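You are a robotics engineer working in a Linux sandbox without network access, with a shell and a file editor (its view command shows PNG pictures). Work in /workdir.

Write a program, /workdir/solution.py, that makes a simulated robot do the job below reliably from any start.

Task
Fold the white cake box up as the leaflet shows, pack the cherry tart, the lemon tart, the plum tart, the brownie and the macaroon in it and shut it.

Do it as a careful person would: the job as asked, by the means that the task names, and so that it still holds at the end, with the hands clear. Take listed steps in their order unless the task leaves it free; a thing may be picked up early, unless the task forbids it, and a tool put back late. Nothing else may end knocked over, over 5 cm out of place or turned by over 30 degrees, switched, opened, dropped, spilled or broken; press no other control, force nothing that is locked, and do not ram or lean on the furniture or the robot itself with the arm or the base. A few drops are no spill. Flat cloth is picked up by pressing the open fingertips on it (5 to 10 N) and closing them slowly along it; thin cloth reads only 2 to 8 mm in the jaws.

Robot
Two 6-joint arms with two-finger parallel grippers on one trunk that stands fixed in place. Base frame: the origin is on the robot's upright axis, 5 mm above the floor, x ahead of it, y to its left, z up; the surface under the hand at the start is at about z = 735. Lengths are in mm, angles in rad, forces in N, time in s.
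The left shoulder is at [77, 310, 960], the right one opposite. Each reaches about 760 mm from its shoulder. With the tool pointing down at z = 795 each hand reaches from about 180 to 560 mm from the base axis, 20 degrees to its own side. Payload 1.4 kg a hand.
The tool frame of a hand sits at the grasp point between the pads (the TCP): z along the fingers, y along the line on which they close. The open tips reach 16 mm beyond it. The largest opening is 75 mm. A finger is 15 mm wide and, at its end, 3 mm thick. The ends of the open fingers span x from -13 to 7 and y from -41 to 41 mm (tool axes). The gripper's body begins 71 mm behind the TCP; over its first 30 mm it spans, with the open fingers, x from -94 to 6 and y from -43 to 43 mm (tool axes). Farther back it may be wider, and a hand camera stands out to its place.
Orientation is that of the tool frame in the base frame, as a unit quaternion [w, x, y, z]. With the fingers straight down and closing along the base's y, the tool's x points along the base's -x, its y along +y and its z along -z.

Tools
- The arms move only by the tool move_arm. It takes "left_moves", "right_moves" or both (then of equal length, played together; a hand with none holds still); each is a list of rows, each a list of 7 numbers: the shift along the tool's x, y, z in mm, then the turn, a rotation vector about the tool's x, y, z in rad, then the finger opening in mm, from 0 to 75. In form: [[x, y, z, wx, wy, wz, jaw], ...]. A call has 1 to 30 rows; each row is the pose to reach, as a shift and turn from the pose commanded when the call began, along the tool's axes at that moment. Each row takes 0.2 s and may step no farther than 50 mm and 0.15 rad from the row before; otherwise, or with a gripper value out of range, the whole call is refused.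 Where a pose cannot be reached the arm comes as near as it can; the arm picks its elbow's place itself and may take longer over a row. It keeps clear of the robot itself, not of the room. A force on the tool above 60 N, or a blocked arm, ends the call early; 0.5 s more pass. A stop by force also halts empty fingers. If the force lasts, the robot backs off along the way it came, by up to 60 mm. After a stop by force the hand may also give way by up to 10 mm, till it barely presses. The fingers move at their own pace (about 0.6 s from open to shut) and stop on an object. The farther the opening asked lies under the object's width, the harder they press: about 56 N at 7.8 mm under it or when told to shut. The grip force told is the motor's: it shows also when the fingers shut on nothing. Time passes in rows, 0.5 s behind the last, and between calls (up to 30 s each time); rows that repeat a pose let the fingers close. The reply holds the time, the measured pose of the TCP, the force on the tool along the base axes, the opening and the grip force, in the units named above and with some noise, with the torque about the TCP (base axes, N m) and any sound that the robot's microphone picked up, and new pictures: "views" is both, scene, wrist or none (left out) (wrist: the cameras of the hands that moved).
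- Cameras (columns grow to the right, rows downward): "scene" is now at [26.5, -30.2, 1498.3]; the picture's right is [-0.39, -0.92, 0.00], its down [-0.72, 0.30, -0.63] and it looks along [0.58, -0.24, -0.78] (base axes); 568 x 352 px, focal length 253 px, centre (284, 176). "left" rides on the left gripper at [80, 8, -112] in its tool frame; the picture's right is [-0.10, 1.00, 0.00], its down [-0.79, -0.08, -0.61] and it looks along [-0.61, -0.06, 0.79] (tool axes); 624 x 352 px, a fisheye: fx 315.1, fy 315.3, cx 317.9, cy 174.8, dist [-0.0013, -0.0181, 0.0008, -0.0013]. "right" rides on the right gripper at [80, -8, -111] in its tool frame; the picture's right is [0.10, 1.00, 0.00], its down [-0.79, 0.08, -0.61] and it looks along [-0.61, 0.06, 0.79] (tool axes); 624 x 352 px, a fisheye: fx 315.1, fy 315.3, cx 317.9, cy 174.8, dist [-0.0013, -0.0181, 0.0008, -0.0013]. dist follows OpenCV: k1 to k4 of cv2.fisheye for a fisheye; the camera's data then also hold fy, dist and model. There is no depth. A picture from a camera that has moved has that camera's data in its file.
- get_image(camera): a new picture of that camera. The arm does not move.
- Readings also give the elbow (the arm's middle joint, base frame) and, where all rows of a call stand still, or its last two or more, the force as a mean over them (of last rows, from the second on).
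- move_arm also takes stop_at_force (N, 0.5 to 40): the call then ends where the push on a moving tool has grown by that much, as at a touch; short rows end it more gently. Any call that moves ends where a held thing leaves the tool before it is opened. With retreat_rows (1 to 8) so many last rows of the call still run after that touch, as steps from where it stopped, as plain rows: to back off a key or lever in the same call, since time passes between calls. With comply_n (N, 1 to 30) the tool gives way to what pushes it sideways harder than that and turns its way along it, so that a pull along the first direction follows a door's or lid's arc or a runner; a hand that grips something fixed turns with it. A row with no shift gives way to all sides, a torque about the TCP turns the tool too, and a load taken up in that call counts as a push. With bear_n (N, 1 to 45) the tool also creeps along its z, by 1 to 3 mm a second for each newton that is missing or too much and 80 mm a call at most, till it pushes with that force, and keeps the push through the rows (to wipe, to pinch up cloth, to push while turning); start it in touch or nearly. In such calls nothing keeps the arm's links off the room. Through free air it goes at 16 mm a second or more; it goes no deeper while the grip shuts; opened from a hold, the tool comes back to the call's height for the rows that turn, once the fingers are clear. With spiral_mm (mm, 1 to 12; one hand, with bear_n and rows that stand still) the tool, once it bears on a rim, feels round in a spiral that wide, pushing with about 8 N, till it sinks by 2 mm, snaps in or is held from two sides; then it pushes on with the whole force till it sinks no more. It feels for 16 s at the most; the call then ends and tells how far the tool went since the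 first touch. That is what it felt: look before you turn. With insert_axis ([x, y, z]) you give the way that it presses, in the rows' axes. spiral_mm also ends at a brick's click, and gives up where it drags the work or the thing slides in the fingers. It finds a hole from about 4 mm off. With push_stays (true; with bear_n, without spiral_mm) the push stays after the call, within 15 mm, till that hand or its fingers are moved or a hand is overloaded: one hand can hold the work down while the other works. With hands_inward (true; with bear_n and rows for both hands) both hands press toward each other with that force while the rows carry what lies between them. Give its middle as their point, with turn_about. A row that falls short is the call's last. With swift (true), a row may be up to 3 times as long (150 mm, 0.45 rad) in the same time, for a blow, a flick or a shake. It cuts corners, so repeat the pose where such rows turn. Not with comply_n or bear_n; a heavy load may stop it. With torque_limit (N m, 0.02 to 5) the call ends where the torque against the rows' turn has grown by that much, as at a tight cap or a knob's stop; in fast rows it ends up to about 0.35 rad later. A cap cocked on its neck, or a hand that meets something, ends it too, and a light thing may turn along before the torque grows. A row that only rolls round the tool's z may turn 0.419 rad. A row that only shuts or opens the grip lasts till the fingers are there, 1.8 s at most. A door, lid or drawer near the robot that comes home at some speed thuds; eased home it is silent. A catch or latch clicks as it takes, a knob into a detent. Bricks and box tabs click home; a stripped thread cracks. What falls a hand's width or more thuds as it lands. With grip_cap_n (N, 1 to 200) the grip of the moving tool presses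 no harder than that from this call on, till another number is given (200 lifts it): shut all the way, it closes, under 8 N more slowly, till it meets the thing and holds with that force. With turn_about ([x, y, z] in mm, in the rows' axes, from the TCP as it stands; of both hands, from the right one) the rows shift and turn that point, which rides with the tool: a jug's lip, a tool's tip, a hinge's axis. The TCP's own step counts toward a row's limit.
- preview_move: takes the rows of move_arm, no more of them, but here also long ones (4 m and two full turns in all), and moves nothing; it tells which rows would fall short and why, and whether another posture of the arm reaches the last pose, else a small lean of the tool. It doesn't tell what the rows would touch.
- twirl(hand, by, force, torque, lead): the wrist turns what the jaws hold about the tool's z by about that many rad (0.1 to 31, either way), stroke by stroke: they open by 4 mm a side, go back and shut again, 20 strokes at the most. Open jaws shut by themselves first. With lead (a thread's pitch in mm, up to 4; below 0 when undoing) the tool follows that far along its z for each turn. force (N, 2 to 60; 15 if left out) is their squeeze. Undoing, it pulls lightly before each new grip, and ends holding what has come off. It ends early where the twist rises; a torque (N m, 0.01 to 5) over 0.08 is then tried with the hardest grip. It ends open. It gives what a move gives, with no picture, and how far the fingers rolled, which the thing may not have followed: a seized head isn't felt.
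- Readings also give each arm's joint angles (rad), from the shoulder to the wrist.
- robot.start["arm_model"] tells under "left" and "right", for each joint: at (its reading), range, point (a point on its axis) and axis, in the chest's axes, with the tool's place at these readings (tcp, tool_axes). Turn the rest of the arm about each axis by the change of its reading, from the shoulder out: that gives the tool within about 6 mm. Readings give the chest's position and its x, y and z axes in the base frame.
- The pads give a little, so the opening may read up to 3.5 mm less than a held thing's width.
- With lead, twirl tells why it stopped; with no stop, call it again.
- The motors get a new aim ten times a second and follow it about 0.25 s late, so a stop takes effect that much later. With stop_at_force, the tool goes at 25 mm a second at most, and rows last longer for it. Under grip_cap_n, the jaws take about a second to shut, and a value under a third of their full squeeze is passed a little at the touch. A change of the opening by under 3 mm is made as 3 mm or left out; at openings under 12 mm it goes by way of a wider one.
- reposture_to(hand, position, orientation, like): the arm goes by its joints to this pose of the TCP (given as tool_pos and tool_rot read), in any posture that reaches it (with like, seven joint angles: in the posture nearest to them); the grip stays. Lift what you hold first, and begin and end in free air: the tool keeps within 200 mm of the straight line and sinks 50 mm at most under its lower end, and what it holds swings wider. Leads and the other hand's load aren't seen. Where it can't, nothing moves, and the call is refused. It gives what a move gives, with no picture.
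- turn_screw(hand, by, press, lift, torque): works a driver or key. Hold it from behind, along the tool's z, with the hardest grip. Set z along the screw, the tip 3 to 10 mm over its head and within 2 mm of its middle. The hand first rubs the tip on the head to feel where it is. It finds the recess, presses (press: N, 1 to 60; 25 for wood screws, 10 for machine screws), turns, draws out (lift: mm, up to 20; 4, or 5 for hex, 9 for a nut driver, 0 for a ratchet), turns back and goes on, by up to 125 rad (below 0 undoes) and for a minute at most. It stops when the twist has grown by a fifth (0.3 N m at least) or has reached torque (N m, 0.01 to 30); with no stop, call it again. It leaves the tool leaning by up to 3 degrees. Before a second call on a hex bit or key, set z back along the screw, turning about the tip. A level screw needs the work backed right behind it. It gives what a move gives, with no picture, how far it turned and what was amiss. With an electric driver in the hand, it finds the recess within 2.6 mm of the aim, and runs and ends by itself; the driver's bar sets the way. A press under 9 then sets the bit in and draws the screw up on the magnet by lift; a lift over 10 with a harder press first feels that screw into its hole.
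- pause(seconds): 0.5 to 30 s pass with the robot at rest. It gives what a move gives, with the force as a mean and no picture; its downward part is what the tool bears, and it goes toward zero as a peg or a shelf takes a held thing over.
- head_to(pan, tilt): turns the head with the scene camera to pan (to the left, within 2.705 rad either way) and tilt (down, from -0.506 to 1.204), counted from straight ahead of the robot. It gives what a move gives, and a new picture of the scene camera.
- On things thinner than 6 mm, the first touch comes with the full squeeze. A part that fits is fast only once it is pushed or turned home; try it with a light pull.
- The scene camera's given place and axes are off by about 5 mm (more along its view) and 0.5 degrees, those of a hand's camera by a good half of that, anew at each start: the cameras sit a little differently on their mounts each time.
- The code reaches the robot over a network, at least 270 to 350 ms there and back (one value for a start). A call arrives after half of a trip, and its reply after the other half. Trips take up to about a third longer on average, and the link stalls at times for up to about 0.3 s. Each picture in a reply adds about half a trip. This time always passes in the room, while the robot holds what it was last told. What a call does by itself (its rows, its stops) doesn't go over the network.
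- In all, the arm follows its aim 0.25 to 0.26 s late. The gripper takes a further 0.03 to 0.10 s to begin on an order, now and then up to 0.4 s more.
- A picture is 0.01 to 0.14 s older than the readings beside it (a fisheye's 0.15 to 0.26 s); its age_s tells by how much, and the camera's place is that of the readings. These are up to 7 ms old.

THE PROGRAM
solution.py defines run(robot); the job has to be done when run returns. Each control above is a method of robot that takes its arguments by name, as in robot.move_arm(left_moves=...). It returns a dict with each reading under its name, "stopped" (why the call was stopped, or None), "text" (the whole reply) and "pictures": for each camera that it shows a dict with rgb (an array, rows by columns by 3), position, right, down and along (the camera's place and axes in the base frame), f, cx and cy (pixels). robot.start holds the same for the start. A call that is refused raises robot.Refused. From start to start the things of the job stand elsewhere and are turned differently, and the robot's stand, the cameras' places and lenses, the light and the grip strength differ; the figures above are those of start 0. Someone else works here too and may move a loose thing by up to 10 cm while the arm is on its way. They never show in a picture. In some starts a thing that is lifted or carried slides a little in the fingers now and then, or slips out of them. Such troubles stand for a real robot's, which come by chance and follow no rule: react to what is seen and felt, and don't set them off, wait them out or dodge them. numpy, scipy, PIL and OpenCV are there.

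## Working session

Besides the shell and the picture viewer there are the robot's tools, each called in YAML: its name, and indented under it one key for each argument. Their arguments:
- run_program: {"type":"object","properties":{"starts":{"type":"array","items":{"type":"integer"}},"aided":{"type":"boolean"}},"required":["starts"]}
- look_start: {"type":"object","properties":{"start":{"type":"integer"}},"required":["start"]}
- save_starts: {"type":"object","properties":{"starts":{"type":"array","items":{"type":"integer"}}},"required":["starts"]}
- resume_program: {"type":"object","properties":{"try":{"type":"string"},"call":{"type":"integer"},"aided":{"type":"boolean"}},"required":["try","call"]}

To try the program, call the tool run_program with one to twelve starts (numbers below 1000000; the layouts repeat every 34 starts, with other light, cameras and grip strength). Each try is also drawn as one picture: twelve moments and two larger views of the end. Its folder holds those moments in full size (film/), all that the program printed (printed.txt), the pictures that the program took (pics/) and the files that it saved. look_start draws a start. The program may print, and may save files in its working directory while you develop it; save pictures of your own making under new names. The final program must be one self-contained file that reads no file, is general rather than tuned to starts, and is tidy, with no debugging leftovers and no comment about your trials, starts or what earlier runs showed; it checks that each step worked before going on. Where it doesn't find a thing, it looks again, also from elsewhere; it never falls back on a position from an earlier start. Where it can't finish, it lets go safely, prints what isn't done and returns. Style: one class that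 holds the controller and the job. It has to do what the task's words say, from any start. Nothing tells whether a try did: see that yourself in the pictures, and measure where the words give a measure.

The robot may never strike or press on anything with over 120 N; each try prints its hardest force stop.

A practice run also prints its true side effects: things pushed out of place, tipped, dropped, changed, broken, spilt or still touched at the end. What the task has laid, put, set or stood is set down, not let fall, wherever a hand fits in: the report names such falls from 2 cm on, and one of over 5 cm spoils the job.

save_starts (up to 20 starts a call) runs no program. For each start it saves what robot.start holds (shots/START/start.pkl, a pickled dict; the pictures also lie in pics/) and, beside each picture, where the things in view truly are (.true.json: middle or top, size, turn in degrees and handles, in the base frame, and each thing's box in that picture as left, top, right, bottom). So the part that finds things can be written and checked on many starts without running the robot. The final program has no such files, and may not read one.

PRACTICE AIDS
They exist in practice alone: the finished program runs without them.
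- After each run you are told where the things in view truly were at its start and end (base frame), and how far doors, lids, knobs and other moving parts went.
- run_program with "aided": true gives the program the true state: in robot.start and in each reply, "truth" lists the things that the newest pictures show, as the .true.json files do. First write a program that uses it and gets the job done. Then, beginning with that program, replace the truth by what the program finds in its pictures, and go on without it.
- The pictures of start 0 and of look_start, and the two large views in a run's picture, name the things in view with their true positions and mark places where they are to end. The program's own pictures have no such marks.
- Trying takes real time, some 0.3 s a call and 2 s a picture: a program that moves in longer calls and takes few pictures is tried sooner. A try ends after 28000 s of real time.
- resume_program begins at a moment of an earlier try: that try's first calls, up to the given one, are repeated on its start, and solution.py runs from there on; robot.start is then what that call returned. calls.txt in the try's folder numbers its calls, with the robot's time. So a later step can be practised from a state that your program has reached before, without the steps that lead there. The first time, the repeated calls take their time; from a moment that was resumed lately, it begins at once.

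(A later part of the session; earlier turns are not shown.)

```bash
cd /workdir/dev; wc -l p*.py; cat p0_head.py
```

```text
   324 p0_head.py
   328 p1_arm.py
   286 p2_see.py
   114 p3_survey.py
   562 p4_fold.py
   203 p5_plan.py
   261 p6_pack.py
   135 p7_shut.py
    75 p8_job.py
    20 pd.py
    43 pd2.py
    17 pd3.py
    10 pl.py
    16 pr.py
    12 pt.py
  2406 total
"""Folds the cake box as its leaflet shows, packs the five pastries in it and shuts it.

Lengths are in mm and poses are 4x4 matrices. The box frame has its origin on the table under the
middle of the box's floor, u towards the box's right side, v towards its back and z up.
"""
import re
from collections import namedtuple
from contextlib import suppress
from functools import cache, partial
from itertools import product

import cv2
import numpy as np
from scipy.spatial import ConvexHull
from scipy.spatial.distance import cdist
from scipy.spatial.transform import Rotation

HANDS = ('left', 'right')
OTHER = {'left': 'right', 'right': 'left'}
UP = np.array([0., 0., 1.])


def rotation(vector):
    return cv2.Rodrigues(np.asarray(vector, float))[0]


def rotvec(matrix):
    return Rotation.from_matrix(matrix).as_rotvec()


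def unit(v):
    v = np.asarray(v, float)
    return v / (np.linalg.norm(v, axis=-1, keepdims=True) + 1e-12)


def about(axis, degrees):
    return rotation(unit(axis) * np.radians(degrees))


def pose(R=np.eye(3), p=(0, 0, 0)):
    M = np.eye(4)
    M[:3, :3], M[:3, 3] = R, p
    return M


def inverse(M):
    return pose(M[:3, :3].T, -M[:3, :3].T @ M[:3, 3])


def apply(M, points):
    return np.asarray(points, float) @ M[:3, :3].T + M[:3, 3]


def nudged(M, twist):
    """The pose shifted by twist[:3] and turned on the spot by twist[3:]."""
    return pose(rotation(twist[3:]) @ M[:3, :3], M[:3, 3] + twist[:3])


def gap(A, B):
    """The twist that nudges pose A into pose B."""
    return np.r_[B[:3, 3] - A[:3, 3], rotvec(B[:3, :3] @ A[:3, :3].T)]


def inside(polygon, points):
    a = np.asarray(polygon, float)
    b = np.roll(a, -1, 0)
    x, y = points[:, 0, None], points[:, 1, None]
    cross = (b[:, 0] - a[:, 0]) * (y - a[:, 1]) / (b[:, 1] - a[:, 1] + 1e-12) + a[:, 0]
    return (((a[:, 1] > y) != (b[:, 1] > y)) & (x < cross)).sum(1) % 2 == 1


def project(picture, points):
    """Pixels of points that are given in the camera's own frame."""
    x, y, z = points[..., 0], points[..., 1], points[..., 2]
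    if picture.get('model') == 'fisheye':
        r = np.hypot(x, y) + 1e-9
        angle = np.arctan2(r, z)
        scale = angle * np.polyval([*picture['dist'][::-1], 1], np.minimum(angle, 1.4) ** 2) / r
    else:
        scale = 1 / np.maximum(z, 1.)
    return np.stack([picture['cx'] + picture['f'] * scale * x,
                     picture['cy'] + picture.get('fy', picture['f']) * scale * y], -1)


def rays(picture, pixels):
    """Unit rays through pixels, in the camera's own frame."""
    pixels = np.asarray(pixels, float)
    x = (pixels[..., 0] - picture['cx']) / picture['f']
    y = (pixels[..., 1] - picture['cy']) / picture.get('fy', picture['f'])
    if picture.get('model') != 'fisheye':
        return unit(np.stack([x, y, np.ones_like(x)], -1))
    angle = r = np.hypot(x, y) + 1e-9
    for _ in range(6):
        angle = r / np.polyval([*picture['dist'][::-1], 1], angle ** 2)
    return np.stack([np.sin(angle) * x / r, np.sin(angle) * y / r, np.cos(angle)], -1)


def sample(image, pixels):
    pixels = np.asarray(pixels, np.float32)
    return cv2.remap(image, pixels[..., 0], pixels[..., 1], cv2.INTER_LINEAR, borderMode=cv2.BORDER_REPLICATE)


def corners(low, high):
    return np.array([[x, y, z] for x in (low[0], high[0]) for y in (low[1], high[1]) for z in (low[2], high[2])], float)


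def filled(vertices):
    """Points along the edges of a convex body."""
    pairs = np.unique(np.sort(ConvexHull(vertices).simplices[:, [[0, 1], [1, 2], [2, 0]]].reshape(-1, 2)), axis=0)
    return np.unique(np.vstack([np.linspace(a, b, int(np.linalg.norm(b - a) / 18) + 2) for a, b in vertices[pairs]]), axis=0)


def finer(path, parts):
    """The path with each leg cut into parts."""
    path = np.array(path, float)
    return np.vstack([path[:1], *np.linspace(path[:-1], path[1:], parts + 1, axis=1)[:, 1:]])


def polar(radius, degrees):
    return radius * np.array([np.cos(np.radians(degrees)), np.sin(np.radians(degrees))])


def wrapped(radians):
    return (radians + np.pi) % (2 * np.pi) - np.pi


# A grid of places (x, y) on and around the table, CELL apart.
CELL = 4.
GRID = np.stack(np.meshgrid(np.arange(0, 1100, CELL), np.arange(-900, 760, CELL), indexing='ij'), -1)


def cells(points):
    """Column and row of places in the grid."""
    return (np.asarray(points)[..., 1::-1] - GRID[0, 0, ::-1]) / CELL


def disc(radius):
    return cv2.getStructuringElement(cv2.MORPH_ELLIPSE, (2 * radius + 1,) * 2)


def grown(mask, radius):
    return cv2.dilate(mask.astype(np.uint8), disc(radius)) > 0


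def opened(mask, radius):
    return grown(~grown(~mask, radius), radius)


def depth(mask):
    """For each cell of the grid how far it lies inside the mask."""
    inner, outer = (cv2.distanceTransform(part.astype(np.uint8), cv2.DIST_L2, 5) for part in (mask, ~mask))
    return CELL * (inner - outer)


def largest_patch(mask):
    count, labels = cv2.connectedComponents(mask.astype(np.uint8))
    return mask & (labels == np.bincount(labels.ravel(), mask.ravel(), count).argmax())


def convex(mask):
    if not mask.any():
        return mask
    return cv2.fillConvexPoly(mask.astype(np.uint8), cv2.convexHull(np.argwhere(mask)[:, ::-1].astype(np.int32)), 1) > 0


def beyond_edge(score):
    """The cells beyond the straight line that cuts the most negative score off the near side of the grid."""
    def cut(degrees):
        steps = ((GRID @ polar(1, degrees) + 900) / CELL).astype(int)
        total = np.cumsum(np.bincount(steps.ravel(), score.ravel()))
        return total.min(), steps > total.argmin()

    return min(map(cut, range(-50, 51)), key=lambda option: option[0])[1]


def blank_panels():
    """name: (parent, point on the crease, direction away from the crease, outline), on the flat blank."""
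    def both(half):
        return half + [(-u, v) for u, v in half[::-1]]

    panels = {
        'floor': (None, None, None, both([(96.5, -86.5), (96.5, 86.5)])),
        'front': ('floor', (0, -86.5), (0, -1), both([(97.7, -127.7), (97.7, -86.5)])),
        'top': ('front', (0, -127.7), (0, -1), both([(93.7, -134.5), (93.7, -127.7)])),
        'inner': ('top', (0, -134.5), (0, -1), both([(37.5, -173.4), (37.5, -176.1), (72, -176.1), (72, -173.4),
                                                     (91.7, -173.4), (93, -134.5)])),
        'back': ('floor', (0, 86.5), (0, 1), both([(96.5, 86.5), (96.5, 127.5)])),
        'lid': ('back', (0, 127.5), (0, 1), both([(92.3, 127.5), (92.3, 290.5)])),
        'flap': ('lid', (0, 290.5), (0, 1), both([(86.2, 290.5), (75.2, 323.5)]))}
    for name, s in (('R', 1), ('L', -1)):
        def mirrored(points):
            return [(s * u, v) for u, v in points][::s]

        panels['side' + name] = ('floor', (s * 96.5, 0), (s, 0), mirrored(
            [(96.5, -83.2), (137.5, -83.2), (137.5, 83.2), (96.5, 83.2)]))
        panels['fear' + name] = ('side' + name, (s * 117, -83.2), (0, -1), mirrored(
            [(99.8, -135.3), (124.3, -135.3), (135.4, -117.5), (135.4, -83.2), (99.8, -83.2)]))
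        panels['bear' + name] = ('side' + name, (s * 117, 83.2), (0, 1), mirrored(
            [(99.5, 83.2), (135.4, 83.2), (135.4, 112.7), (124.3, 130.8), (99.5, 130.8)]))
        panels['wing' + name] = ('lid', (s * 92.3, 209), (s, 0), mirrored(
            [(92.3, 132), (102, 135.8), (111, 145.2), (118.3, 155.8), (124.8, 170), (124.8, 271), (92.3, 284)]))
    return panels


CARD = 3.
PANELS = blank_panels()
NAMES = list(PANELS)
LENGTH = {name: ((np.array(outline) - point) @ away).max() for name, (_, point, away, outline) in PANELS.items() if point}
LENGTH['inner'] = 39.
SLOTS = [[(s * 36.5, -77.6), (s * 72.8, -77.6), (s * 72.8, -81.4), (s * 36.5, -81.4)][::s] for s in (1, -1)]


def turned_body(*rings, sides=16):
    """Points round a body, from its rings (radius, height)."""
    return np.array([[*polar(radius, (k + .5) * 360 / sides), z] for radius, z in rings for k in range(sides)])


# For each pastry its width, the height at which to grip it, whether it is brittle, its body and the part of it
# that shows its own colour.
Pastry = namedtuple('Pastry', 'width waist brittle body face')
TART = Pastry(46, 10, False, turned_body((19, 0), (23, 20)), turned_body((17, 20)))
PASTRIES = {'cherry tart': TART, 'lemon tart': TART, 'plum tart': TART,
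            'brownie': Pastry(40, 11, False, *[turned_body((28, 0), (28, 24), sides=4)] * 2),
            'macaroon': Pastry(42, 6, True, *[turned_body((20, 0), (21, 6), (18, 16), (10, 23), (1, 25))] * 2)}

# The thickness of their board, the height at which they are carried, and how far the jaws may shut on them.
BOARD, CARRY, TIGHTEST = 12., 62., 32.

# Places (u, v) for them in the box, and the room there.
BERTHS = [(-48, 41), (-48, -30), (48, 41), (48, -30), (0, 6), (0, 46), (0, -35), (-52, 6), (52, 6)]
UNDER_LID = [(-87, -73), (87, -73), (87, 88), (-87, 88)]

# A pastry farther than FAR from both shoulders is hard to reach; the board is then drawn nearer by NUDGE.
FAR, NUDGE = 670., np.array([-36., 0, 0])

# Colours against the white card's, as logarithms of red to green, green to blue and brightness: means and spreads.
COLOURS = {'cherry tart': ((1.1, 0, -1.2), (.3, .27, .35)),
           'lemon tart': ((.19, 1.2, -.5), (.06, .27, .35)),
           'plum tart': ((.48, -.4, -1.1), (.15, .25, .35)),
           'brownie': ((.25, .1, -1.15), (.05, .06, .35)),
           'macaroon': ((.13, .24, -.1), (.045, .05, .3)),
           'crust': ((.23, .48, -.4), (.05, .1, .35)),
           'board': ((.29, .33, -.75), (.055, .09, .35)),
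           'table': ((-.25, .1, -.7), (.12, .08, .45)),
           'grey': ((0, 0, -.5), (.04, .05, .7))}
IN_GLARE = {'cherry tart': ('plum tart', 'brownie'), 'plum tart': ('brownie',), 'lemon tart': ('macaroon',)}

# Weights for the logarithms of red, green and blue that tell the green table from all else.
GREEN = np.array([-.7, 1, -.3], np.float32)

# The right arm at zero angles, from the chest; the left one is its mirror image.
AXIS_POINTS = np.array([[60, -300, 0], [80, -300, 0], [80, -300, 264], [20, -300, 509], [20, -300, 583],
                        [20, -300, 583]], float)
AXES = np.array([[0, 0, 1], [0, 1, 0], [0, 1, 0], [0, 1, 0], [1, 0, 0], [0, 1, 0]], float)
TOOL = pose(about([1, 0, 0], -90), [64, -133.7, 583])
MIRROR = {'right': np.eye(4), 'left': np.diag([1., -1, 1, 1])}
SHOULDER = {hand: apply(MIRROR[hand], AXIS_POINTS[0]) for hand in HANDS}
SPAN = np.array([[-2.58, -1.53, .3, -1.535, .04, -2.055], [3.01, 2.05, 3.05, 1.535, 3.1, 2.055]])
STIFFNESS = np.array([68, 68, 68, 8.5, 8.5, 8.5]) * 1000
MOST_GIVE = .35
JOINT_LAG = np.array([.005, .011, .010, .008, .008, .008])

# In the tool frame: one finger with the jaws shut, the rest of the hand, and the end of the fingers.
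FINGER = np.array([[6.5, 0, 16], [6.5, 2.5, 16], [-5.5, 0, 16], [-5.5, 2.5, 16], [7, 0, -66], [7, 25, -66],
                   [7, 25, -50], [7, 8, -12], [-56, 0, -36], [-56, 20, -40], [-94, 0, -55], [-94, 25, -55]], float)
BODY = [corners((-94, -45, -100), (7, 45, -62)), corners((-78, -34, -190), (-10, 34, -100)),
        corners((-10, -22, -126), (95, 22, -98))]
FILLED = [filled(part) for part in [FINGER] + BODY]
TIP = np.array([.5, 0, 16])

# A waypoint: true pose, jaw opening, the push to exert there (force and moment) and speed in mm a second.
Way = namedtuple('Way', 'pose jaw push speed', defaults=(None, np.zeros(6), None))

# How a hand stands to a crease: which way round, where along it, and how far it leans to its camera's side.
Stance = namedtuple('Stance', 'hand flip along pitch')

# How a hand presses on the card: where in the box frame, its heading, how far it leans to its camera's side, its opening.
Hold = namedtuple('Hold', 'hand u v heading pitch jaw', defaults=(75,))

# How a hand holds a pastry: the place of its foot, the way the fingers point, how far they lean and fall short of its middle,
# and the height at which they grip it.
Grasp = namedtuple('Grasp', 'x y z heading pitch short waist')

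# A stroke presses this hard (N) and rolls the hand from HEEL to TILT. A crease keeps the share SET of what it was bent
# beyond FLEX. A flap counts as flat below FLAT, and its edge slides on a finger beyond STEEP (degrees).
PRESS, HEEL, TILT, SET, FLEX, FLAT, STEEP = 24., -5.5, 32., .62, 14., 8., 96.

# One try after another to prise a flat flap up: the pinch, a gentle pinch, the most press and an inward shove (N).
PRISES = [(22, 9, 30, 0), (26.5, 11, 30, 0), (26.5, 13, 39, 3.5), (19, 15, 39, 0), (23, 17, 39, 3.5)]

# For each kind of flap the angle to bend it to, the angle at which it should rest afterwards, and the least that will do.
FOLDS = {'side': (163, 84, 75), 'top': (135, 52, 52), 'front': (84, 26, 26), 'wing': (165, 87, 83), 'flap': (112, 48, 48)}

# For the flaps that can be bent by tipping the box, the walls by which to take it.
HANDLES = {'sideR': ['sideL'], 'sideL': ['sideR'], 'wingR': ['sideL'], 'wingL': ['sideR'], 'top': ['sideR', 'sideL']}

# Angles and spreads of the creases that the locked front wall holds.
LOCKED = {'front': (89, 1), 'top': (88, 1), 'inner': (91, 1), 'sideR': (88.5, 1), 'sideL': (88.5, 1), 'fearR': (90, 1), 'fearL': (90, 1)}

# Angles from which to start looking for a panel that hangs on another one of unknown angle.
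GUESSES = {'inner': (0, 30, 57, 99), 'lid': (0, 15, 30, 45, 60, 95)}

# Room to spare for a hand: no more than AMPLE is looked for, and with less than ENOUGH the box is moved.
AMPLE, ENOUGH = 20., 4.

# Where the hands wait, and the place of the box (x, y, yaw) at which both arms reach best round it.
PARKED = {hand: Way(pose(np.diag([-1., 1, -1]), [250, y, 1000]), 75.) for hand, y in zip(HANDS, (480, -480))}
WORKPLACE = np.array([415, -75, np.radians(185)])

# A step of the job and the creases that it bends: plan() gives its room and how the hands stand, do() takes the latter.
Step = namedtuple('Step', 'what creases plan do')
TRIES = 4

# Layout of the filter's state: the box's pose, each arm's joint offsets and remaining pose error,
# the scene camera's pose error and the angles of the creases (degrees).
BOX, PLACE = slice(0, 6), [0, 1, 5]
OFFSETS = {'left': slice(6, 12), 'right': slice(18, 24)}
SLACK = {'left': slice(12, 18), 'right': slice(24, 30), 'scene': slice(30, 36)}
CREASE = {name: 35 + i for i, name in enumerate(NAMES) if i}
SLACK_SD = np.array([1.5, 1.5, 1.5, .006, .006, .006])


class Trouble(Exception):
    """A step that could not be done."""
```

```bash
cd /workdir/dev; cat p6_pack.py
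```

```text
    # ------------------------------------------------------------------ finding the pastries

    def learn_white(self, view):
        """Notes the colour in which a camera shows the empty floor of the box."""
        floor = apply(self.box(), self.skin['floor'])[None, :, :2]
        rgb, shown = self.from_above(view, floor, self.x[2] + CARD)
        if shown.mean() > .3:
            self.white.setdefault(view[0], np.median(rgb[shown], 0))

    @staticmethod
    def mottling(brightness):
        """From 0 where a close picture is as smooth as the board to 1 where it is as mottled as the macaroon."""
        grain = np.abs(cv2.GaussianBlur(brightness, (0, 0), 1.3) - cv2.GaussianBlur(brightness, (0, 0), 2.6))
        grain = cv2.medianBlur(np.clip(4000 * grain, 0, 255).astype(np.uint8), 15)
        return np.interp(cv2.erode(grain, cv2.getStructuringElement(cv2.MORPH_ELLIPSE, (15, 15))), (28, 45), (0, 1))

    def looks(self, view, kind):
        """For each pixel its colour, and how much that is like a pastry's: from -1 to 1, and 0 where it is hidden."""
        name, picture, _, mask = view
        red, green, blue = np.log((cv2.GaussianBlur(picture['rgb'].astype(np.float32), (0, 0), .7) + 8) / (self.white[name] + 8)).T
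        colour = np.array([red - green, green - blue, (red + green + blue) / 3]).T
        odds = {each: (1 + (((colour - mean) / spread) ** 2).sum(2) / 12) ** -7.5 / np.prod(spread)
                for each, (mean, spread) in COLOURS.items()}
        own = odds[kind] + sum(odds[each] for each in IN_GLARE.get(kind, ())) / 2
        if kind == 'macaroon' and name != 'scene':
            own = own + self.mottling(colour[..., 2]) * (odds['board'] + odds['crust'])
        likeness = (2 * own / (sum(odds.values()) + .02) - 1) * (1 - mask)
        return np.dstack([colour, np.pad(likeness[1:-1, 1:-1], 1)]).astype(np.float32)

    def spot(self, view, kind, places):
        """How well a pastry shows at the best of the places (x, y, z, yaw), and that place made exact."""
        looks, camera = self.looks(view, kind), self.camera(*view[:2])

        def pixels(points):
            return project(view[1], apply(inverse(camera), points))

        def merits(spots, near):
            face = PASTRIES[kind].face @ about(UP, near[3]).T
            rim = face[ConvexHull(pixels(near[:3] + face), qhull_options='QJ').vertices]
            rim, middle = finer([*rim, rim[0]], 32 // len(rim) or 1)[1:], (rim.max(0) + rim.min(0)) / 2
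            rings = np.array([sample(looks, pixels(spots[:, None] + middle + scale * (rim - middle)))
                              for scale in (.35, .7, .86, .95, 1.05, 1.14, 1.3, 1.6)])
            patch = (rings[:4, ..., 3] - rings[4:, ..., 3]).mean((0, 2)) / 2
            edge = np.linalg.norm((rings[3] - rings[4]) * [2, 2, 1, 0], axis=2)
            return patch * (.6 + .8 * (edge / (edge + .5)).mean(1))

        likeness = sample(cv2.blur(looks[..., 3], (5, 5)), pixels(places[None, :, :3] + PASTRIES[kind].face.mean(0)))[0]
        places = places[np.argsort(-likeness)[:1500]]
        best = places[merits(places[:, :3], np.median(places[:30], 0)).argmax()]
        axes = np.array([[1, 0, 0], [0, 1, 0], 3 * unit(best[:3] + 15 * UP - camera[:3, 3]) * (view[0] != 'scene')])
        level, shifts = best[2], np.array(list(product((0, -1, 1, -2, 2), repeat=3))) @ axes
        for size in (3, 1.5, 1.5, .7):
            spots, trials = best[:3] + size * shifts, []
            for turn in range(-4, 5) if kind == 'brownie' else [0]:
                near = best + [0, 0, 0, 3.5 * size * turn]
                merit = merits(spots, near) - ((spots[:, 2] - level) / 30) ** 2
                trials.append((merit.max(), np.r_[spots[merit.argmax()], near[3]]))
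            merit, best = max(trials, key=lambda trial: trial[0])
        return merit, best

    def contents(self):
        """Points all over the pastries that are in the box."""
        return apply(self.box(), np.vstack([np.zeros((0, 3)), *self.packed.values()]))

    @staticmethod
    def pastry_points(kind, place):
        return apply(pose(about(UP, place[3]), place[:3]), filled(PASTRIES[kind].body))

    def in_box(self, places):
        return np.all(np.abs((places[..., :2] - self.x[:2]) @ self.box()[:2, :2]) < PANELS['floor'][3][1], -1)

    def stowed(self, kind, place):
        """Whether a pastry lies where the lid's wings and flap will pass it. At the last try anywhere in the box has to do."""
        points = apply(inverse(self.box()), self.pastry_points(kind, place))
        return inside(UNDER_LID, points).all() or self.failures == TRIES - 1 and self.in_box(place)

    def note_pastry(self, kind, place):
        self.loose.pop(kind, None)
        if self.stowed(kind, place):
            self.packed[kind] = apply(inverse(self.box()), self.pastry_points(kind, place))
        else:
            self.loose[kind] = place

    def find_pastries(self, view):
        """Looks all over the table for the pastries that are not yet known to be in the box."""
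        level = self.x[2] + np.where(self.in_box(GRID), CARD, BOARD * self.board)
        places, self.loose = np.dstack([GRID, level, 0 * level])[::2, ::2][self.table[::2, ::2] > 0], {}
        for kind in PASTRIES:
            if kind not in self.packed:
                taken = np.vstack([self.contents(), *(self.pastry_points(*item) for item in self.loose.items())])
                merit, place = self.spot(view, kind, places[cdist(places[:, :2], taken[::3, :2]).min(1, initial=99) > 12])
                if merit > .17:
                    self.note_pastry(kind, place)

    def find_near(self, hand, reply, kind, place):
        """Finds a pastry exactly in a hand's picture, close to where it should be."""
        places = np.array([[dx, dy, 0, 0] for dx, dy in product(range(-36, 37, 4), repeat=2)]) + place
        merit, found = self.spot(self.views({hand: reply['pictures'][hand]})[0], kind, places)
        if merit < .19 or np.linalg.norm(found[:2] - place[:2]) > 25:
            raise Trouble(f'the {kind} is not where it was')
        self.note_pastry(kind, found)

    # ------------------------------------------------------------------ packing

    @staticmethod
    def gripping(grasp, height, jaw):
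        R = about(UP, grasp.heading) @ about([0, 1, 0], -grasp.pitch) @ np.diag([-1., 1, -1])
        point = np.add(grasp[:3], [*polar(-grasp.short, grasp.heading), grasp.waist + grasp.pitch / 12 + height])
        return Way(pose(R, point) @ pose(p=5 * UP - TIP), float(jaw))

    def carrying(self, start, end, jaw):
        """Waypoints that take a held pastry up from one grasp and across to above another."""
        return [self.gripping(Grasp(*grasp)._replace(z=self.x[2] + CARRY), 0, jaw) for grasp in np.linspace(start, end, 7)]

    @staticmethod
    def grasps(hand, place, step, manner):
        """Grasps at a place (x, y, z, yaw), a step apart in heading; those that point away from the shoulder first."""
        out = place[:3] - SHOULDER[hand]
        natural = np.degrees(np.arctan2(out[1], out[0]))
        turns = np.arange(-180, 180, step) + (place[3] - natural) % step
        return [Grasp(*place[:3], natural + turn, *manner) for turn in sorted(turns, key=abs) if abs(turn) < 110]

    def grasp_room(self, hand, grasp, jaw, points, table):
        """The room for a hand at a pastry. Little has to do, and at a pinch the hand may graze what lies about."""
        ways = [self.gripping(grasp, height, jaw) for height in (0, 25, 55)]
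        least = min(apply(ways[0].pose, np.vstack(BODY))[:, 2].min() - table, *(self.ease(hand, way) for way in ways))
        for way in ways:
            if least > -5:
                least = min(least, self.clearance(hand, way, points, PARKED[OTHER[hand]]))
        return 1 + (3.5 if least > 0 else .2) * least

    def berth(self, hand, kind):
        """The next free place in the box: the corners, from the one farthest from the hand's shoulder, then the middle."""
        berths = apply(self.box(), np.insert(np.multiply(BERTHS, (.9 if kind == 'brownie' else 1., 1)), 2, CARD, 1))
        berths[:4] = berths[np.argsort(-np.linalg.norm(berths[:4] - SHOULDER[hand], axis=1))]
        return berths[cdist(berths[:, :2], self.contents()[:, :2]).min(1, initial=27).argmax()]

    def pack_stances(self, kind, hands=HANDS, shift=np.zeros(3)):
        """The hand, its grasp of a pastry where that lies, and its grasp where it sets it down in the box.

        The shift tells how far from where the head saw them the things round the pastry lie for the hand.
        A hand that leans far sees the pastry badly, so that counts as too little room if moving the box could spare it.
        """
        if kind not in self.loose or self.stowed(kind, self.loose[kind]):
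            return AMPLE, None
        place, width, chosen, upright = self.loose[kind], PASTRIES[kind].width, {}, []
        board = np.insert(GRID[self.board & (np.linalg.norm(GRID + shift[:2] - place[:2], axis=2) > 60)][::5], 2, self.x[2] + BOARD, 1)
        points = np.vstack([self.scenery['standing'], self.box_points(), self.contents(), board,
                            *(self.pastry_points(*item) for item in self.loose.items() if item[0] != kind)])
        points = points[points[:, 2] > self.x[2] + 6]

        def room(option):
            hand, (pitch, short) = option
            manner = pitch, short, PASTRIES[kind].waist
            least, start = self.roomiest(self.grasps(hand, place, 90 if kind == 'brownie' else 15, manner),
                                         lambda grasp: self.grasp_room(hand, grasp, width + 24, points + shift, self.x[2] + shift[2]))
            if least < 0:
                return least

            def end_room(end):
                own = self.grasp_room(hand, end, width + 12, points, self.x[2])
                return own if own < 0 else min(own, 3.5 * self.room(hand, self.carrying(start, end, width), points))

            own, end = self.roomiest(self.grasps(hand, np.r_[self.berth(hand, kind), 0], 15, (min(pitch, 48), *manner[1:])), end_room)
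            chosen[option] = (hand, start, end)
            upright.append(pitch < 50 and least > 3 * ENOUGH)
            return min(least, own, ENOUGH - 1 if pitch > 50 and any(upright) else own)

        hands = sorted(hands, key=lambda hand: np.linalg.norm(place[:3] - SHOULDER[hand]))
        least, option = self.roomiest([*product(hands, product((25, 35, 15, 44, 5), [0])),
                                       *product(hands, [(52, 0), (59, 0), (59, 6), (59, 11)])], room)
        return least, chosen.get(option)

    def set_jaws(self, hand, jaw, rows):
        """Moves the jaws with a light grip while the arm stands still."""
        way = self.goal[hand] = self.goal[hand]._replace(jaw=float(jaw))
        if self.call('move_arm', grip_cap_n=2.5, **{hand + '_moves': [[0.] * 6 + [way.jaw]] * rows})['stopped']:
            self.note_halt(HANDS)
            self.move(**{hand: [way]})

    def holds(self, hand, force=.6):
        return self.reading[hand + '_gripper_width'] > 18 and self.reading[hand + '_grasp_force'] > force

    def close_on(self, hand, kind, way):
        """Brings the open jaws exactly to a waypoint round a pastry, and shuts them till they just hold it.

        Jaws that shut in one go overshoot, so they close on a brittle pastry step by step. As they make
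        no small moves, each step goes by way of a wider opening.
        """
        aim = way.pose
        for _ in range(3):
            self.move(**{hand: [way._replace(pose=aim)]}, speed=80, hold=1)
            error = gap(self.tool(hand), way.pose)[:3]
            if np.linalg.norm(error) < 1.6:
                break
            aim = pose(p=np.clip(.8 * error, -4, 4)) @ aim
            if self.solve(hand, aim) is None:
                break
        if PASTRIES[kind].brittle:
            for jaw in PASTRIES[kind].width - np.arange(-.5, 9, .4):
                self.set_jaws(hand, jaw + 4.5, 2)
                self.set_jaws(hand, jaw, 4)
                if self.holds(hand, 1.5):
                    break
        else:
            self.set_jaws(hand, TIGHTEST, 9)
        if not self.holds(hand):
            raise Trouble(f'the jaws did not close on the {kind}')

    def take(self, kind):
        """Looks at a pastry with one hand, from ever closer, and grips it. Returns the hand and the grasps, as pack_stances does."""
        hands, seen = HANDS, self.loose[kind][:3].copy()
        for looks in range(6):
            room, choice = self.pack_stances(kind, hands, self.loose[kind][:3] - seen)
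            if room < 0 or choice is None:
                raise Trouble(f'no hand gets at the {kind}')
            hand, start, _ = choice
            at = partial(self.gripping, start, jaw=PASTRIES[kind].width + 24)
            hands, above = [hand], at(max(30 if looks else 50, start.pitch))
            off = np.linalg.norm(gap(self.goal[hand].pose, above.pose) * [1, 1, 1, 40, 40, 40])
            if looks > 1 and off < 6 * looks:
                self.move(**{hand: [above]}, speed=80)
                self.close_on(hand, kind, at(0))
                return choice
            self.calibrate(hand)
            self.park(OTHER[hand])
            reply = self.move(**{hand: [above] if off < 45 else self.route(hand, above.pose, above.jaw)}, hold=2, views='wrist')
            self.find_near(hand, reply, kind, np.r_[self.loose[kind][:2], seen[2], self.loose[kind][3]])
        raise Trouble(f'the {kind} keeps moving')

    def set_down(self, hand, kind, grasp):
        at, jaw = partial(self.gripping, grasp), self.goal[hand].jaw
        self.move(**{hand: [self.carrying(grasp, grasp, jaw)[0], at(10, jaw), at(-2, jaw)._replace(speed=25)]}, speed=80, hold=1)
        jaw = PASTRIES[kind].width + 12
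        return self.move(**{hand: [at(0, jaw)] * 6 + [at(40, jaw), at(52, 70)]}, speed=80, hold=2, views='wrist')

    def pack(self, kind, _):
        """Takes a pastry from wherever it lies now and sets it down in the box."""
        self.park(*HANDS)
        reply = self.call('get_image', camera='scene')
        self.see(reply)
        self.find_pastries(self.views(reply['pictures'])[0])
        if kind in self.loose:
            hand, start, end = self.take(kind)
            berth, across = apply(inverse(self.box()), end[:3]), self.carrying(start, end, self.goal[hand].jaw)
            reply = self.move(**{hand: across}, speed=110, hold=2, views='both')
            if not self.holds(hand):
                raise Trouble(f'the {kind} slipped out of the jaws')
            try:
                self.see(reply)
                if np.linalg.norm(apply(self.box(), berth) - end[:3]) > 25:
                    raise Trouble('the box has moved')
            except Trouble:
                self.move(**{hand: across[::-1]}, speed=110)
                self.set_down(hand, kind, start)
                raise
            end = Grasp(*apply(self.box(), berth), *end[3:])
            self.find_near(hand, self.set_down(hand, kind, end), kind, np.array(end[:4]))
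        if kind not in self.packed:
            raise Trouble(f'the {kind} is not seen well inside the box')
```

```bash
cd /workdir/dev; sed -n 1,300p p4_fold.py
```

```text
    # ------------------------------------------------------------------ placing fingers at a crease

    def crease(self, name, along=0.):
        """A frame on the underside of a panel's crease: x along it, y away from the parent, z up from the parent."""
        parent, point, away, _ = PANELS[name]
        R = np.array([[away[1], -away[0], 0], [*away, 0], UP]).T
        return self.box() @ self.panel_poses()[parent] @ pose(R, [*point, 0]) @ pose(p=[along, 0, 0])

    def swung(self, name, angle):
        """The motion that swings a panel up about its crease."""
        return self.crease(name) @ pose(about([1, 0, 0], angle)) @ inverse(self.crease(name))

    @staticmethod
    def fingertip(frame, stance, point, tilt, jaw, force=(0, 0), offset=0.):
        """The end of the fingers at a point (out, up) from a crease, exerting a force (out, up) there.

        The jaws close across the crease, and the tilt raises the outer finger. The offset tells how far
        outward from the middle of the jaws the point lies.
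        """
        R = about([1, 0, 0], tilt)
        point, force = np.array([stance.along, *point]), frame[:3, 1:3] @ force
        M = (frame @ pose(R @ about([0, 1, 0], -stance.flip * stance.pitch), point + .1 * abs(stance.pitch) * R[:, 2])
             @ pose(np.diag([-stance.flip, stance.flip, -1.]), [0, -offset, 0]) @ pose(p=-TIP))
        return Way(M, float(np.clip(jaw, 0, 75)), np.r_[force, np.cross(apply(frame, point) - M[:3, 3], force)])

    def astride(self, frame, stance, inset, tilt, jaw, height=0., press=0., share=0., shove=0.):
        """The inner fingertip on the card inside a crease, the outer one beyond it, where it bears a share of the press."""
        way = self.fingertip(frame, stance, (-inset - 2.5, CARD + height), tilt, jaw, (-shove, -press), -jaw / 2 - 2.5)
        return way._replace(push=way.push - np.r_[0, 0, 0, share * press * jaw * frame[:3, 0]])

    @staticmethod
    def stances(hands, alongs, pitches):
        """All stances of these kinds, those from early in each list first."""
        stances = [Stance(*kind) for kind in product(hands, (1, -1), alongs, pitches)]
        return sorted(stances, key=lambda s: 3 * hands.index(s.hand) + .7 * alongs.index(s.along) + 2 * pitches.index(s.pitch))

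    def hover(self, hand, make, views='both'):
        """Brings a hand to the waypoint that make() gives and looks, till the box is seen to have stayed."""
        for _ in range(4):
            way = make()
            self.see(self.travel(hand, way.pose, way.jaw, hold=2, views=views, grip=200))
            if np.linalg.norm(gap(way.pose, make().pose) * [1, 1, .3, 100, 100, 100]) < 15:
                return
        raise Trouble('the box keeps moving')

    # ------------------------------------------------------------------ bending a flap against a braced finger

    def profile(self, name):
        """Length and angle of a flap out to the corner that a finger takes; how far out and up the flap reaches."""
        poses = self.panel_poses()
        to_crease = inverse(self.crease(name)) @ self.box()
        chain = {'top': ('top', 'inner'), 'front': ('front', 'top', 'inner')}.get(name, (name,))
        ends = [apply(to_crease @ poses[part], [*(np.add(PANELS[part][1], LENGTH[part] * np.array(PANELS[part][2]))), CARD / 2])
                for part in chain]
        y, z = ends[int(name == 'top' or name == 'front' and self.angle(name) < FLAT)][1:] - [0, CARD / 2]
        return np.hypot(y, z), np.degrees(np.arctan2(z, y)), max(0., *(end[1] for end in ends)), max(end[2] for end in ends)

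    @staticmethod
    def stroke(length, inset, start, target):
        """Tilts, jaw openings and flap angles of a stroke.

        The hand first rolls the flap up without sliding on its edge; if the flap is then steep enough
        to slide, the jaws close on to the target.
        """
        def edge(angle, tilt):
            """The opening at which the outer finger touches the flap, and how far up the finger its edge lies."""
            root = polar(CARD / 2, angle - 90 - tilt) + polar(inset + 2.5, -tilt) + polar(CARD / 2, -90 - tilt)
            end = root + polar(length, angle - tilt)
            at_tip = root[0] + (end[0] - root[0]) * np.clip(-root[1] / (end[1] - root[1] + 1e-9), 0, 1)
            return max(end[0], at_tip if angle > 90 else 0) - 2.5, end[1]

        first = -np.degrees(np.arctan2(CARD, length + inset + 6)) if start < FLAT else 0.
        path, angle, grip = [], start, edge(start, first)[1]
        for tilt in np.linspace(first, TILT, 9):
            while angle < min(target, 88 + tilt) and edge(angle + .5, tilt)[1] <= grip:
                angle += .5
            path.append((tilt, edge(angle, tilt)[0], angle))
        if angle > STEEP:
            path += [(TILT, edge(step, TILT)[0], step) for step in np.linspace(angle, target, int(abs(target - angle) / 9) + 2)[1:]]
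        return path

    def flap_stance(self, name, alongs=None):
        frame, points = self.crease(name), self.obstacles(box=False)

        def room(stance):
            at = partial(self.astride, frame, stance, 36)
            ways = [self.astride(frame, stance, 22, HEEL, 75, press=PRESS, share=.5), at(TILT, 18, press=PRESS),
                    at(TILT, 60, press=PRESS), at(0, 75, 90 if name == 'front' else 75)]
            least = self.room(stance.hand, ways, points)
            return least + 12 * (least > 8 and not stance.pitch)

        alongs = alongs or {'side': (0, -25, 25, -50, 50), 'wing': (0, -25, 25), 'flap': (0, -25, 25)}.get(name[:4], (0,))
        return self.roomiest(self.stances(('right', 'left'), alongs, (0, 12, 22)), room)

    def side_stance(self, pick):
        """Of the sides still to be folded, the one that pick (max or min) takes by its room."""
        names = sorted(('sideR', 'sideL'), key=self.angle)
        plans = {name: self.flap_stance(name) for name in names[:1 + int(self.angle(names[1]) < 74)]}
        name = pick(sorted(plans, reverse=True), key=lambda each: min(plans[each][0], AMPLE))
        return plans[name][0], (name, plans[name][1])

    def level_on(self, hand, at, axis):
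        """Rolls a pressing hand from its outer fingertip towards the inner one. Returns the tilt at which both bear."""
        most = -np.inf
        for tilt in np.arange(HEEL, 1.5, .7):
            moment = axis @ self.move(**{hand: [at(tilt)]})[hand + '_moment']
            most = max(most, moment)
            if moment < most - .6:
                return tilt - .35
        return HEEL + 1 if most < 0 else -2.

    def approach(self, name, stance, target):
        """Brings a hand over a flap. Returns the stroke to make and the maker of its waypoints."""
        def plan():
            length, start, extent, height = self.profile(name)
            inset = min(48. if name == 'front' else 36., 68 - extent)
            at = partial(self.astride, self.crease(name), stance, inset)
            return at(0, 75, max(height + 20, 58)), self.stroke(length, inset, max(0., start), target + start - self.angle(name)), at

        off = np.linalg.norm(gap(self.goal[stance.hand].pose, plan()[0].pose) * [1, 1, .3, 100, 100, 100])
        if off > 25 or stance.hand in self.adrift:
            self.hover(stance.hand, lambda: plan()[0])
        return plan()

    def prise(self, name, stance, misses):
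        """Lifts a flat flap by friction on its edge, with the outer fingertip starting on the table. Returns as bend does.

        The top of the front wall is pinched gently, or the crease next to it would bend in its stead.
        """
        def bearable(press):
            way = at(HEEL, 75, press=press, share=.5)
            return self.off_trunk(hand, way) > 2 and (press <= PRESS + 6 or self.give(hand, self.joints(hand), way.push)[1] < .19)

        above, ((_, width, start), *path), at = self.approach(name, stance, 90)
        hand, gentle, spare = stance.hand, name == 'top', at.args[2] - 10
        pinch, gentle_pinch, most, shove = PRISES[misses]
        press = next((press for press in np.arange(most - 6 * gentle, PRESS, -3) if bearable(press)), PRESS)
        pressing, shove = partial(at, jaw=75, press=press, share=.5), shove - 3 * self.slippery
        self.move(**{hand: [above, at(HEEL, 75, 10), at(HEEL, 75, 2)._replace(speed=30), pressing(HEEL)]}, speed=100)
        first = self.level_on(hand, pressing, self.crease(name)[:3, 0])
        ways = [pressing(first + 6.5 * part, share=.5 - .2 * part, shove=shove * min(6 * part, 1))._replace(jaw=width - spare)
                for part in np.linspace(-.25, 1, 21).clip(0) ** 1.5]
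        path = [point for point in path if first + 7 < point[0] and (gentle or abs(stance.along) > 90 or point[0] < 17)]
        ways += [pressing(tilt, jaw=jaw, share=.35 * (1 - tilt / TILT), shove=shove)._replace(jaw=jaw - spare) for tilt, jaw, _ in path]
        self.move(**{hand: ways}, speed=20, grip=gentle_pinch if gentle else pinch)
        return path[-1][2] - start + self.angle(name), at

    def bend(self, name, stance, target):
        """One stroke on a flap that stands off the table; it stays held. Returns the angle planned and the maker of the waypoints."""
        above, ((_, width, start), *path), at = self.approach(name, stance, target)
        _, last_jaw, last_angle = path[-1]
        reached, low = last_angle - start + self.angle(name), name not in ('front', 'top') and start < 20
        through, spare = reached > target - 3, 9 + 9 * low
        ways = [above._replace(speed=100), at(0, 75, 5)._replace(speed=100), at(0, 75, -1)._replace(speed=30), at(0, 75, press=PRESS),
                *[at(0, width, press=PRESS)._replace(jaw=width - spare)] * 5]
        for tilt, jaw, angle in path:
            pinch = jaw - spare * (angle < last_angle - 5 or not through)
            way = at(tilt, jaw, press=PRESS, shove=-1.5 * self.slippery)
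            ways.append(way._replace(jaw=float(np.clip(pinch, last_jaw * through, 75))))
        self.move(**{stance.hand: ways}, speed=45 - 15 * low, hold=8 if through else 1, grip=8 if name == 'top' else 13 + 2 * low)
        return reached, at

    def unbend(self, hand, at, height):
        """Lets a bent flap go, rises and takes pictures."""
        jaw, tilt = self.reading[hand + '_gripper_width'], np.degrees(np.linalg.norm(gap(at(0, 75).pose, self.goal[hand].pose)[3:]))
        ways = [at(tilt - 4, min(jaw + 15, 75), press=PRESS), at(tilt / 2, min(max(jaw + 15, 65), 75), press=PRESS / 2),
                at(0, 75, press=8), at(0, 75, 3), at(0, 75, height)]
        return self.move(**{hand: ways}, speed=90, hold=2, grip=200, views='both')

    def stroke_flap(self, name, stance, misses):
        """Prises a flap up or bends it on, lets it go and sees where it rests. Once the card has slid, strokes hold it back."""
        before = self.angle(name)
        if name != 'front' and before < FLAT + 9 * (misses > 0):
            reached, at = self.prise(name, stance, misses)
        else:
            reached, at = self.bend(name, stance, FOLDS[name.rstrip('RL')][0])
        drift = gap(self.tool(stance.hand), self.goal[stance.hand].pose)[:3] @ self.crease(name)[:3, 1]
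        self.slippery |= drift > 20 and not misses
        reply = self.unbend(stance.hand, at, 90 if name == 'front' else 65)
        ears = [NAMES[index] for index in self.carried(name)[1:]] if abs(stance.along) > 90 else []
        self.loosen(**{name: (max(before, SET * (min(reached, 150) - FLEX)), 8)})
        self.see(reply, name, *ears, highest=self.angle(name) + 16)

    def coax(self, name):
        """Lifts a flap on whose edge the fingers slip: by tipping the box if a wall stands to take it by, else by an ear."""
        self.stubborn |= name != 'top'
        if self.angle(HANDLES[name][0]) > 70:
            return self.tip_box(name, self.room_for(self.tip_stances, name))
        for misses in (1, 1, 2):
            if self.angle(name) < FLAT:
                stance = self.room_for(self.flap_stance, name, (108, -104) if name == 'sideR' else (-108, 104))
                self.call_up(stance.hand)
                self.stroke_flap(name, stance._replace(along=stance.along + 5 * stance.flip * (stance.pitch > 0)), misses)

    def fold_flap(self, name, stance):
        """Strokes a flap till it is seen to rest steeply enough. The stance is chosen anew when the box has slid."""
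        _, wanted, enough = FOLDS[name.rstrip('RL')]
        misses, coaxings, place = 0, 2 * (name in HANDLES and self.failures != 2), self.x[PLACE]
        self.call_up(stance.hand)
        for _ in range(18):
            before = self.angle(name)
            if before >= (enough if misses else wanted) or misses == len(PRISES):
                break
            if coaxings and before < 5 and (misses > 1 or self.stubborn):
                self.coax(name)
                stance, coaxings = None, coaxings - 1
            else:
                if not stance or np.linalg.norm((self.x[PLACE] - place) * [1, 1, 150]) > 25:
                    stance, place = self.room_for(self.flap_stance, name), self.x[PLACE]
                    self.call_up(stance.hand)
                self.stroke_flap(name, stance, misses)
            misses = (misses + 1) * (self.angle(name) < before + 2)
        if self.angle(name) < enough:
            raise Trouble('a flap springs back too far')

    # ------------------------------------------------------------------ holding the card down

    def holding(self, hold, height=0., press=0.):
        """Both fingertips on the card, or at a height above it."""
        frame = self.box() @ pose(about(UP, hold.heading), [hold.u, hold.v, CARD])
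        return self.fingertip(frame, Stance(hold.hand, -1, 0, hold.pitch), (0, height), 0, hold.jaw, (0, -press))

    def hold_room(self, hold, points, other, apart=0.):
        """The room for a hold while the other hand is at a waypoint; the hands are to keep so far apart besides."""
        held = self.holding(hold, 0, PRESS)
        least = self.room(hold.hand, [held], points, other) if self.ease(hold.hand, self.holding(hold, 65)) > 0 else -1
        if least > 0:
            least = min(least, cdist(self.arm_points(hold.hand, held)[0], self.arm_points(OTHER[hold.hand], other)[0]).min() - apart)
        return least

    def hold_down(self, hold, press=PRESS):
        at = partial(self.holding, hold)
        self.hover(hold.hand, lambda: at(65))
        self.move(**{hold.hand: [at(65), at(6), at(-1)._replace(speed=30), at(0, press)]}, speed=100, hold=1)

    def lift_off(self, hand):
        """Stops pressing, opens the jaws if they grip, and parks the hand."""
        way, width = self.goal[hand], self.reading[hand + '_gripper_width']
        jaw = min(width + 18, 75.) if width > 3 else way.jaw
        if way.push.any() or jaw > way.jaw + 3:
            self.move(**{hand: [way._replace(jaw=jaw), way._replace(jaw=jaw, push=way.push / 6), Way(way.pose, jaw)]}, hold=1)
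        self.park(hand)

    # ------------------------------------------------------------------ bending a flat flap by tipping the box

    def tip_ways(self, name, wall, stance, most):
        """A hand takes the box by a wall, tips it about a flap's crease, sets it down and leaves."""
        def at(angle, jaw=0., height=18.):
            return self.fingertip(self.swung(name, -angle) @ self.crease(wall), stance, (1, height), 0, jaw, (0, min(angle, 4)))

        return ([at(0, 44, 70), at(0, 44), *[at(0)] * 8], [at(angle) for angle in np.linspace(0, most, 7)],
                [*[at(0, 44)] * 4, at(0, 44, 70)])

    def tip_stances(self, name):
        """A hold on a flap's crease for one hand; for the other one a wall, a stance and the angle by which to tip the box."""
        points, chosen = self.obstacles(box=False), {}
        _, (u, v), (side, _), _ = PANELS[name]
        if side:
            hand, forward, kinds = 'left', 40, product((38, 25, 12), [(u, max(v, 50))], 90 - side * np.array([30, 60, 0]))
        else:
            hand, forward, kinds = 'right', -40, product([38], product((0, -30, 30), [v + 1]), (-90, -60, -120))
        holds = [Hold(OTHER[hand], *(spot - polar(5.5, heading)), heading, pitch, 0) for pitch, spot, heading in kinds]

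        def room(option):
            take, swing, _ = self.tip_ways(name, *option)
            card = apply(self.swung(name, -option[2]), self.box_points())
            far = card[np.linalg.norm(card - swing[-1].pose[:3, 3], axis=1) > 110]
            least = min(self.room(hand, [take[0], *swing[::3]], points), self.room(hand, swing[-1:], far))
            if least > 0:
                high = np.vstack([points, card[card[:, 2] > self.x[2] + 25]])
                own, chosen[option] = self.roomiest(holds, lambda hold: self.hold_room(hold, high, swing[-1], 26))
                least = min(least, own)
            return least + 12 * (least > 8)

        least, option = self.roomiest([(wall, stance, most) for most in (45, 38, 32) for wall in HANDLES[name]
                                       for stance in self.stances([hand], (forward * PANELS[wall][2][0], 0), (0, 15, 28, -20))], room)
        return least, (chosen.get(option), option)

    def tip_box(self, name, choice):
        """While one hand holds a flap's crease on the table, the other tips the box, so that the table bends the flap."""
        hold, option = choice
        hand = OTHER[hold.hand]
        self.calibrate(hand)
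        self.call_up(hold.hand)
        self.hold_down(hold, 15)
        self.hover(hand, lambda: self.tip_ways(name, *option)[0][0])
        take, swing, leave = self.tip_ways(name, *option)
        self.move(**{hand: take}, speed=60, grip=30)
        with suppress(Trouble):
            self.move(**{hand: swing}, speed=60, views='scene'); rep(self,hold.hand,name,name,'inner','front','lid','back',option[0])
        self.move(**{hand: swing[4::-1] + leave}, speed=60)
        self.park(hand)
        self.lift_off(hold.hand)
        self.loosen(**{name: (SET * (option[2] - FLEX), 8)})
        above = self.vantage(hold.hand, self.crease(name)[:3, 3], 200)
        self.see(self.travel(hold.hand, above, 75., hold=2, views='both'), name, highest=50)

    # ------------------------------------------------------------------ the ears
```

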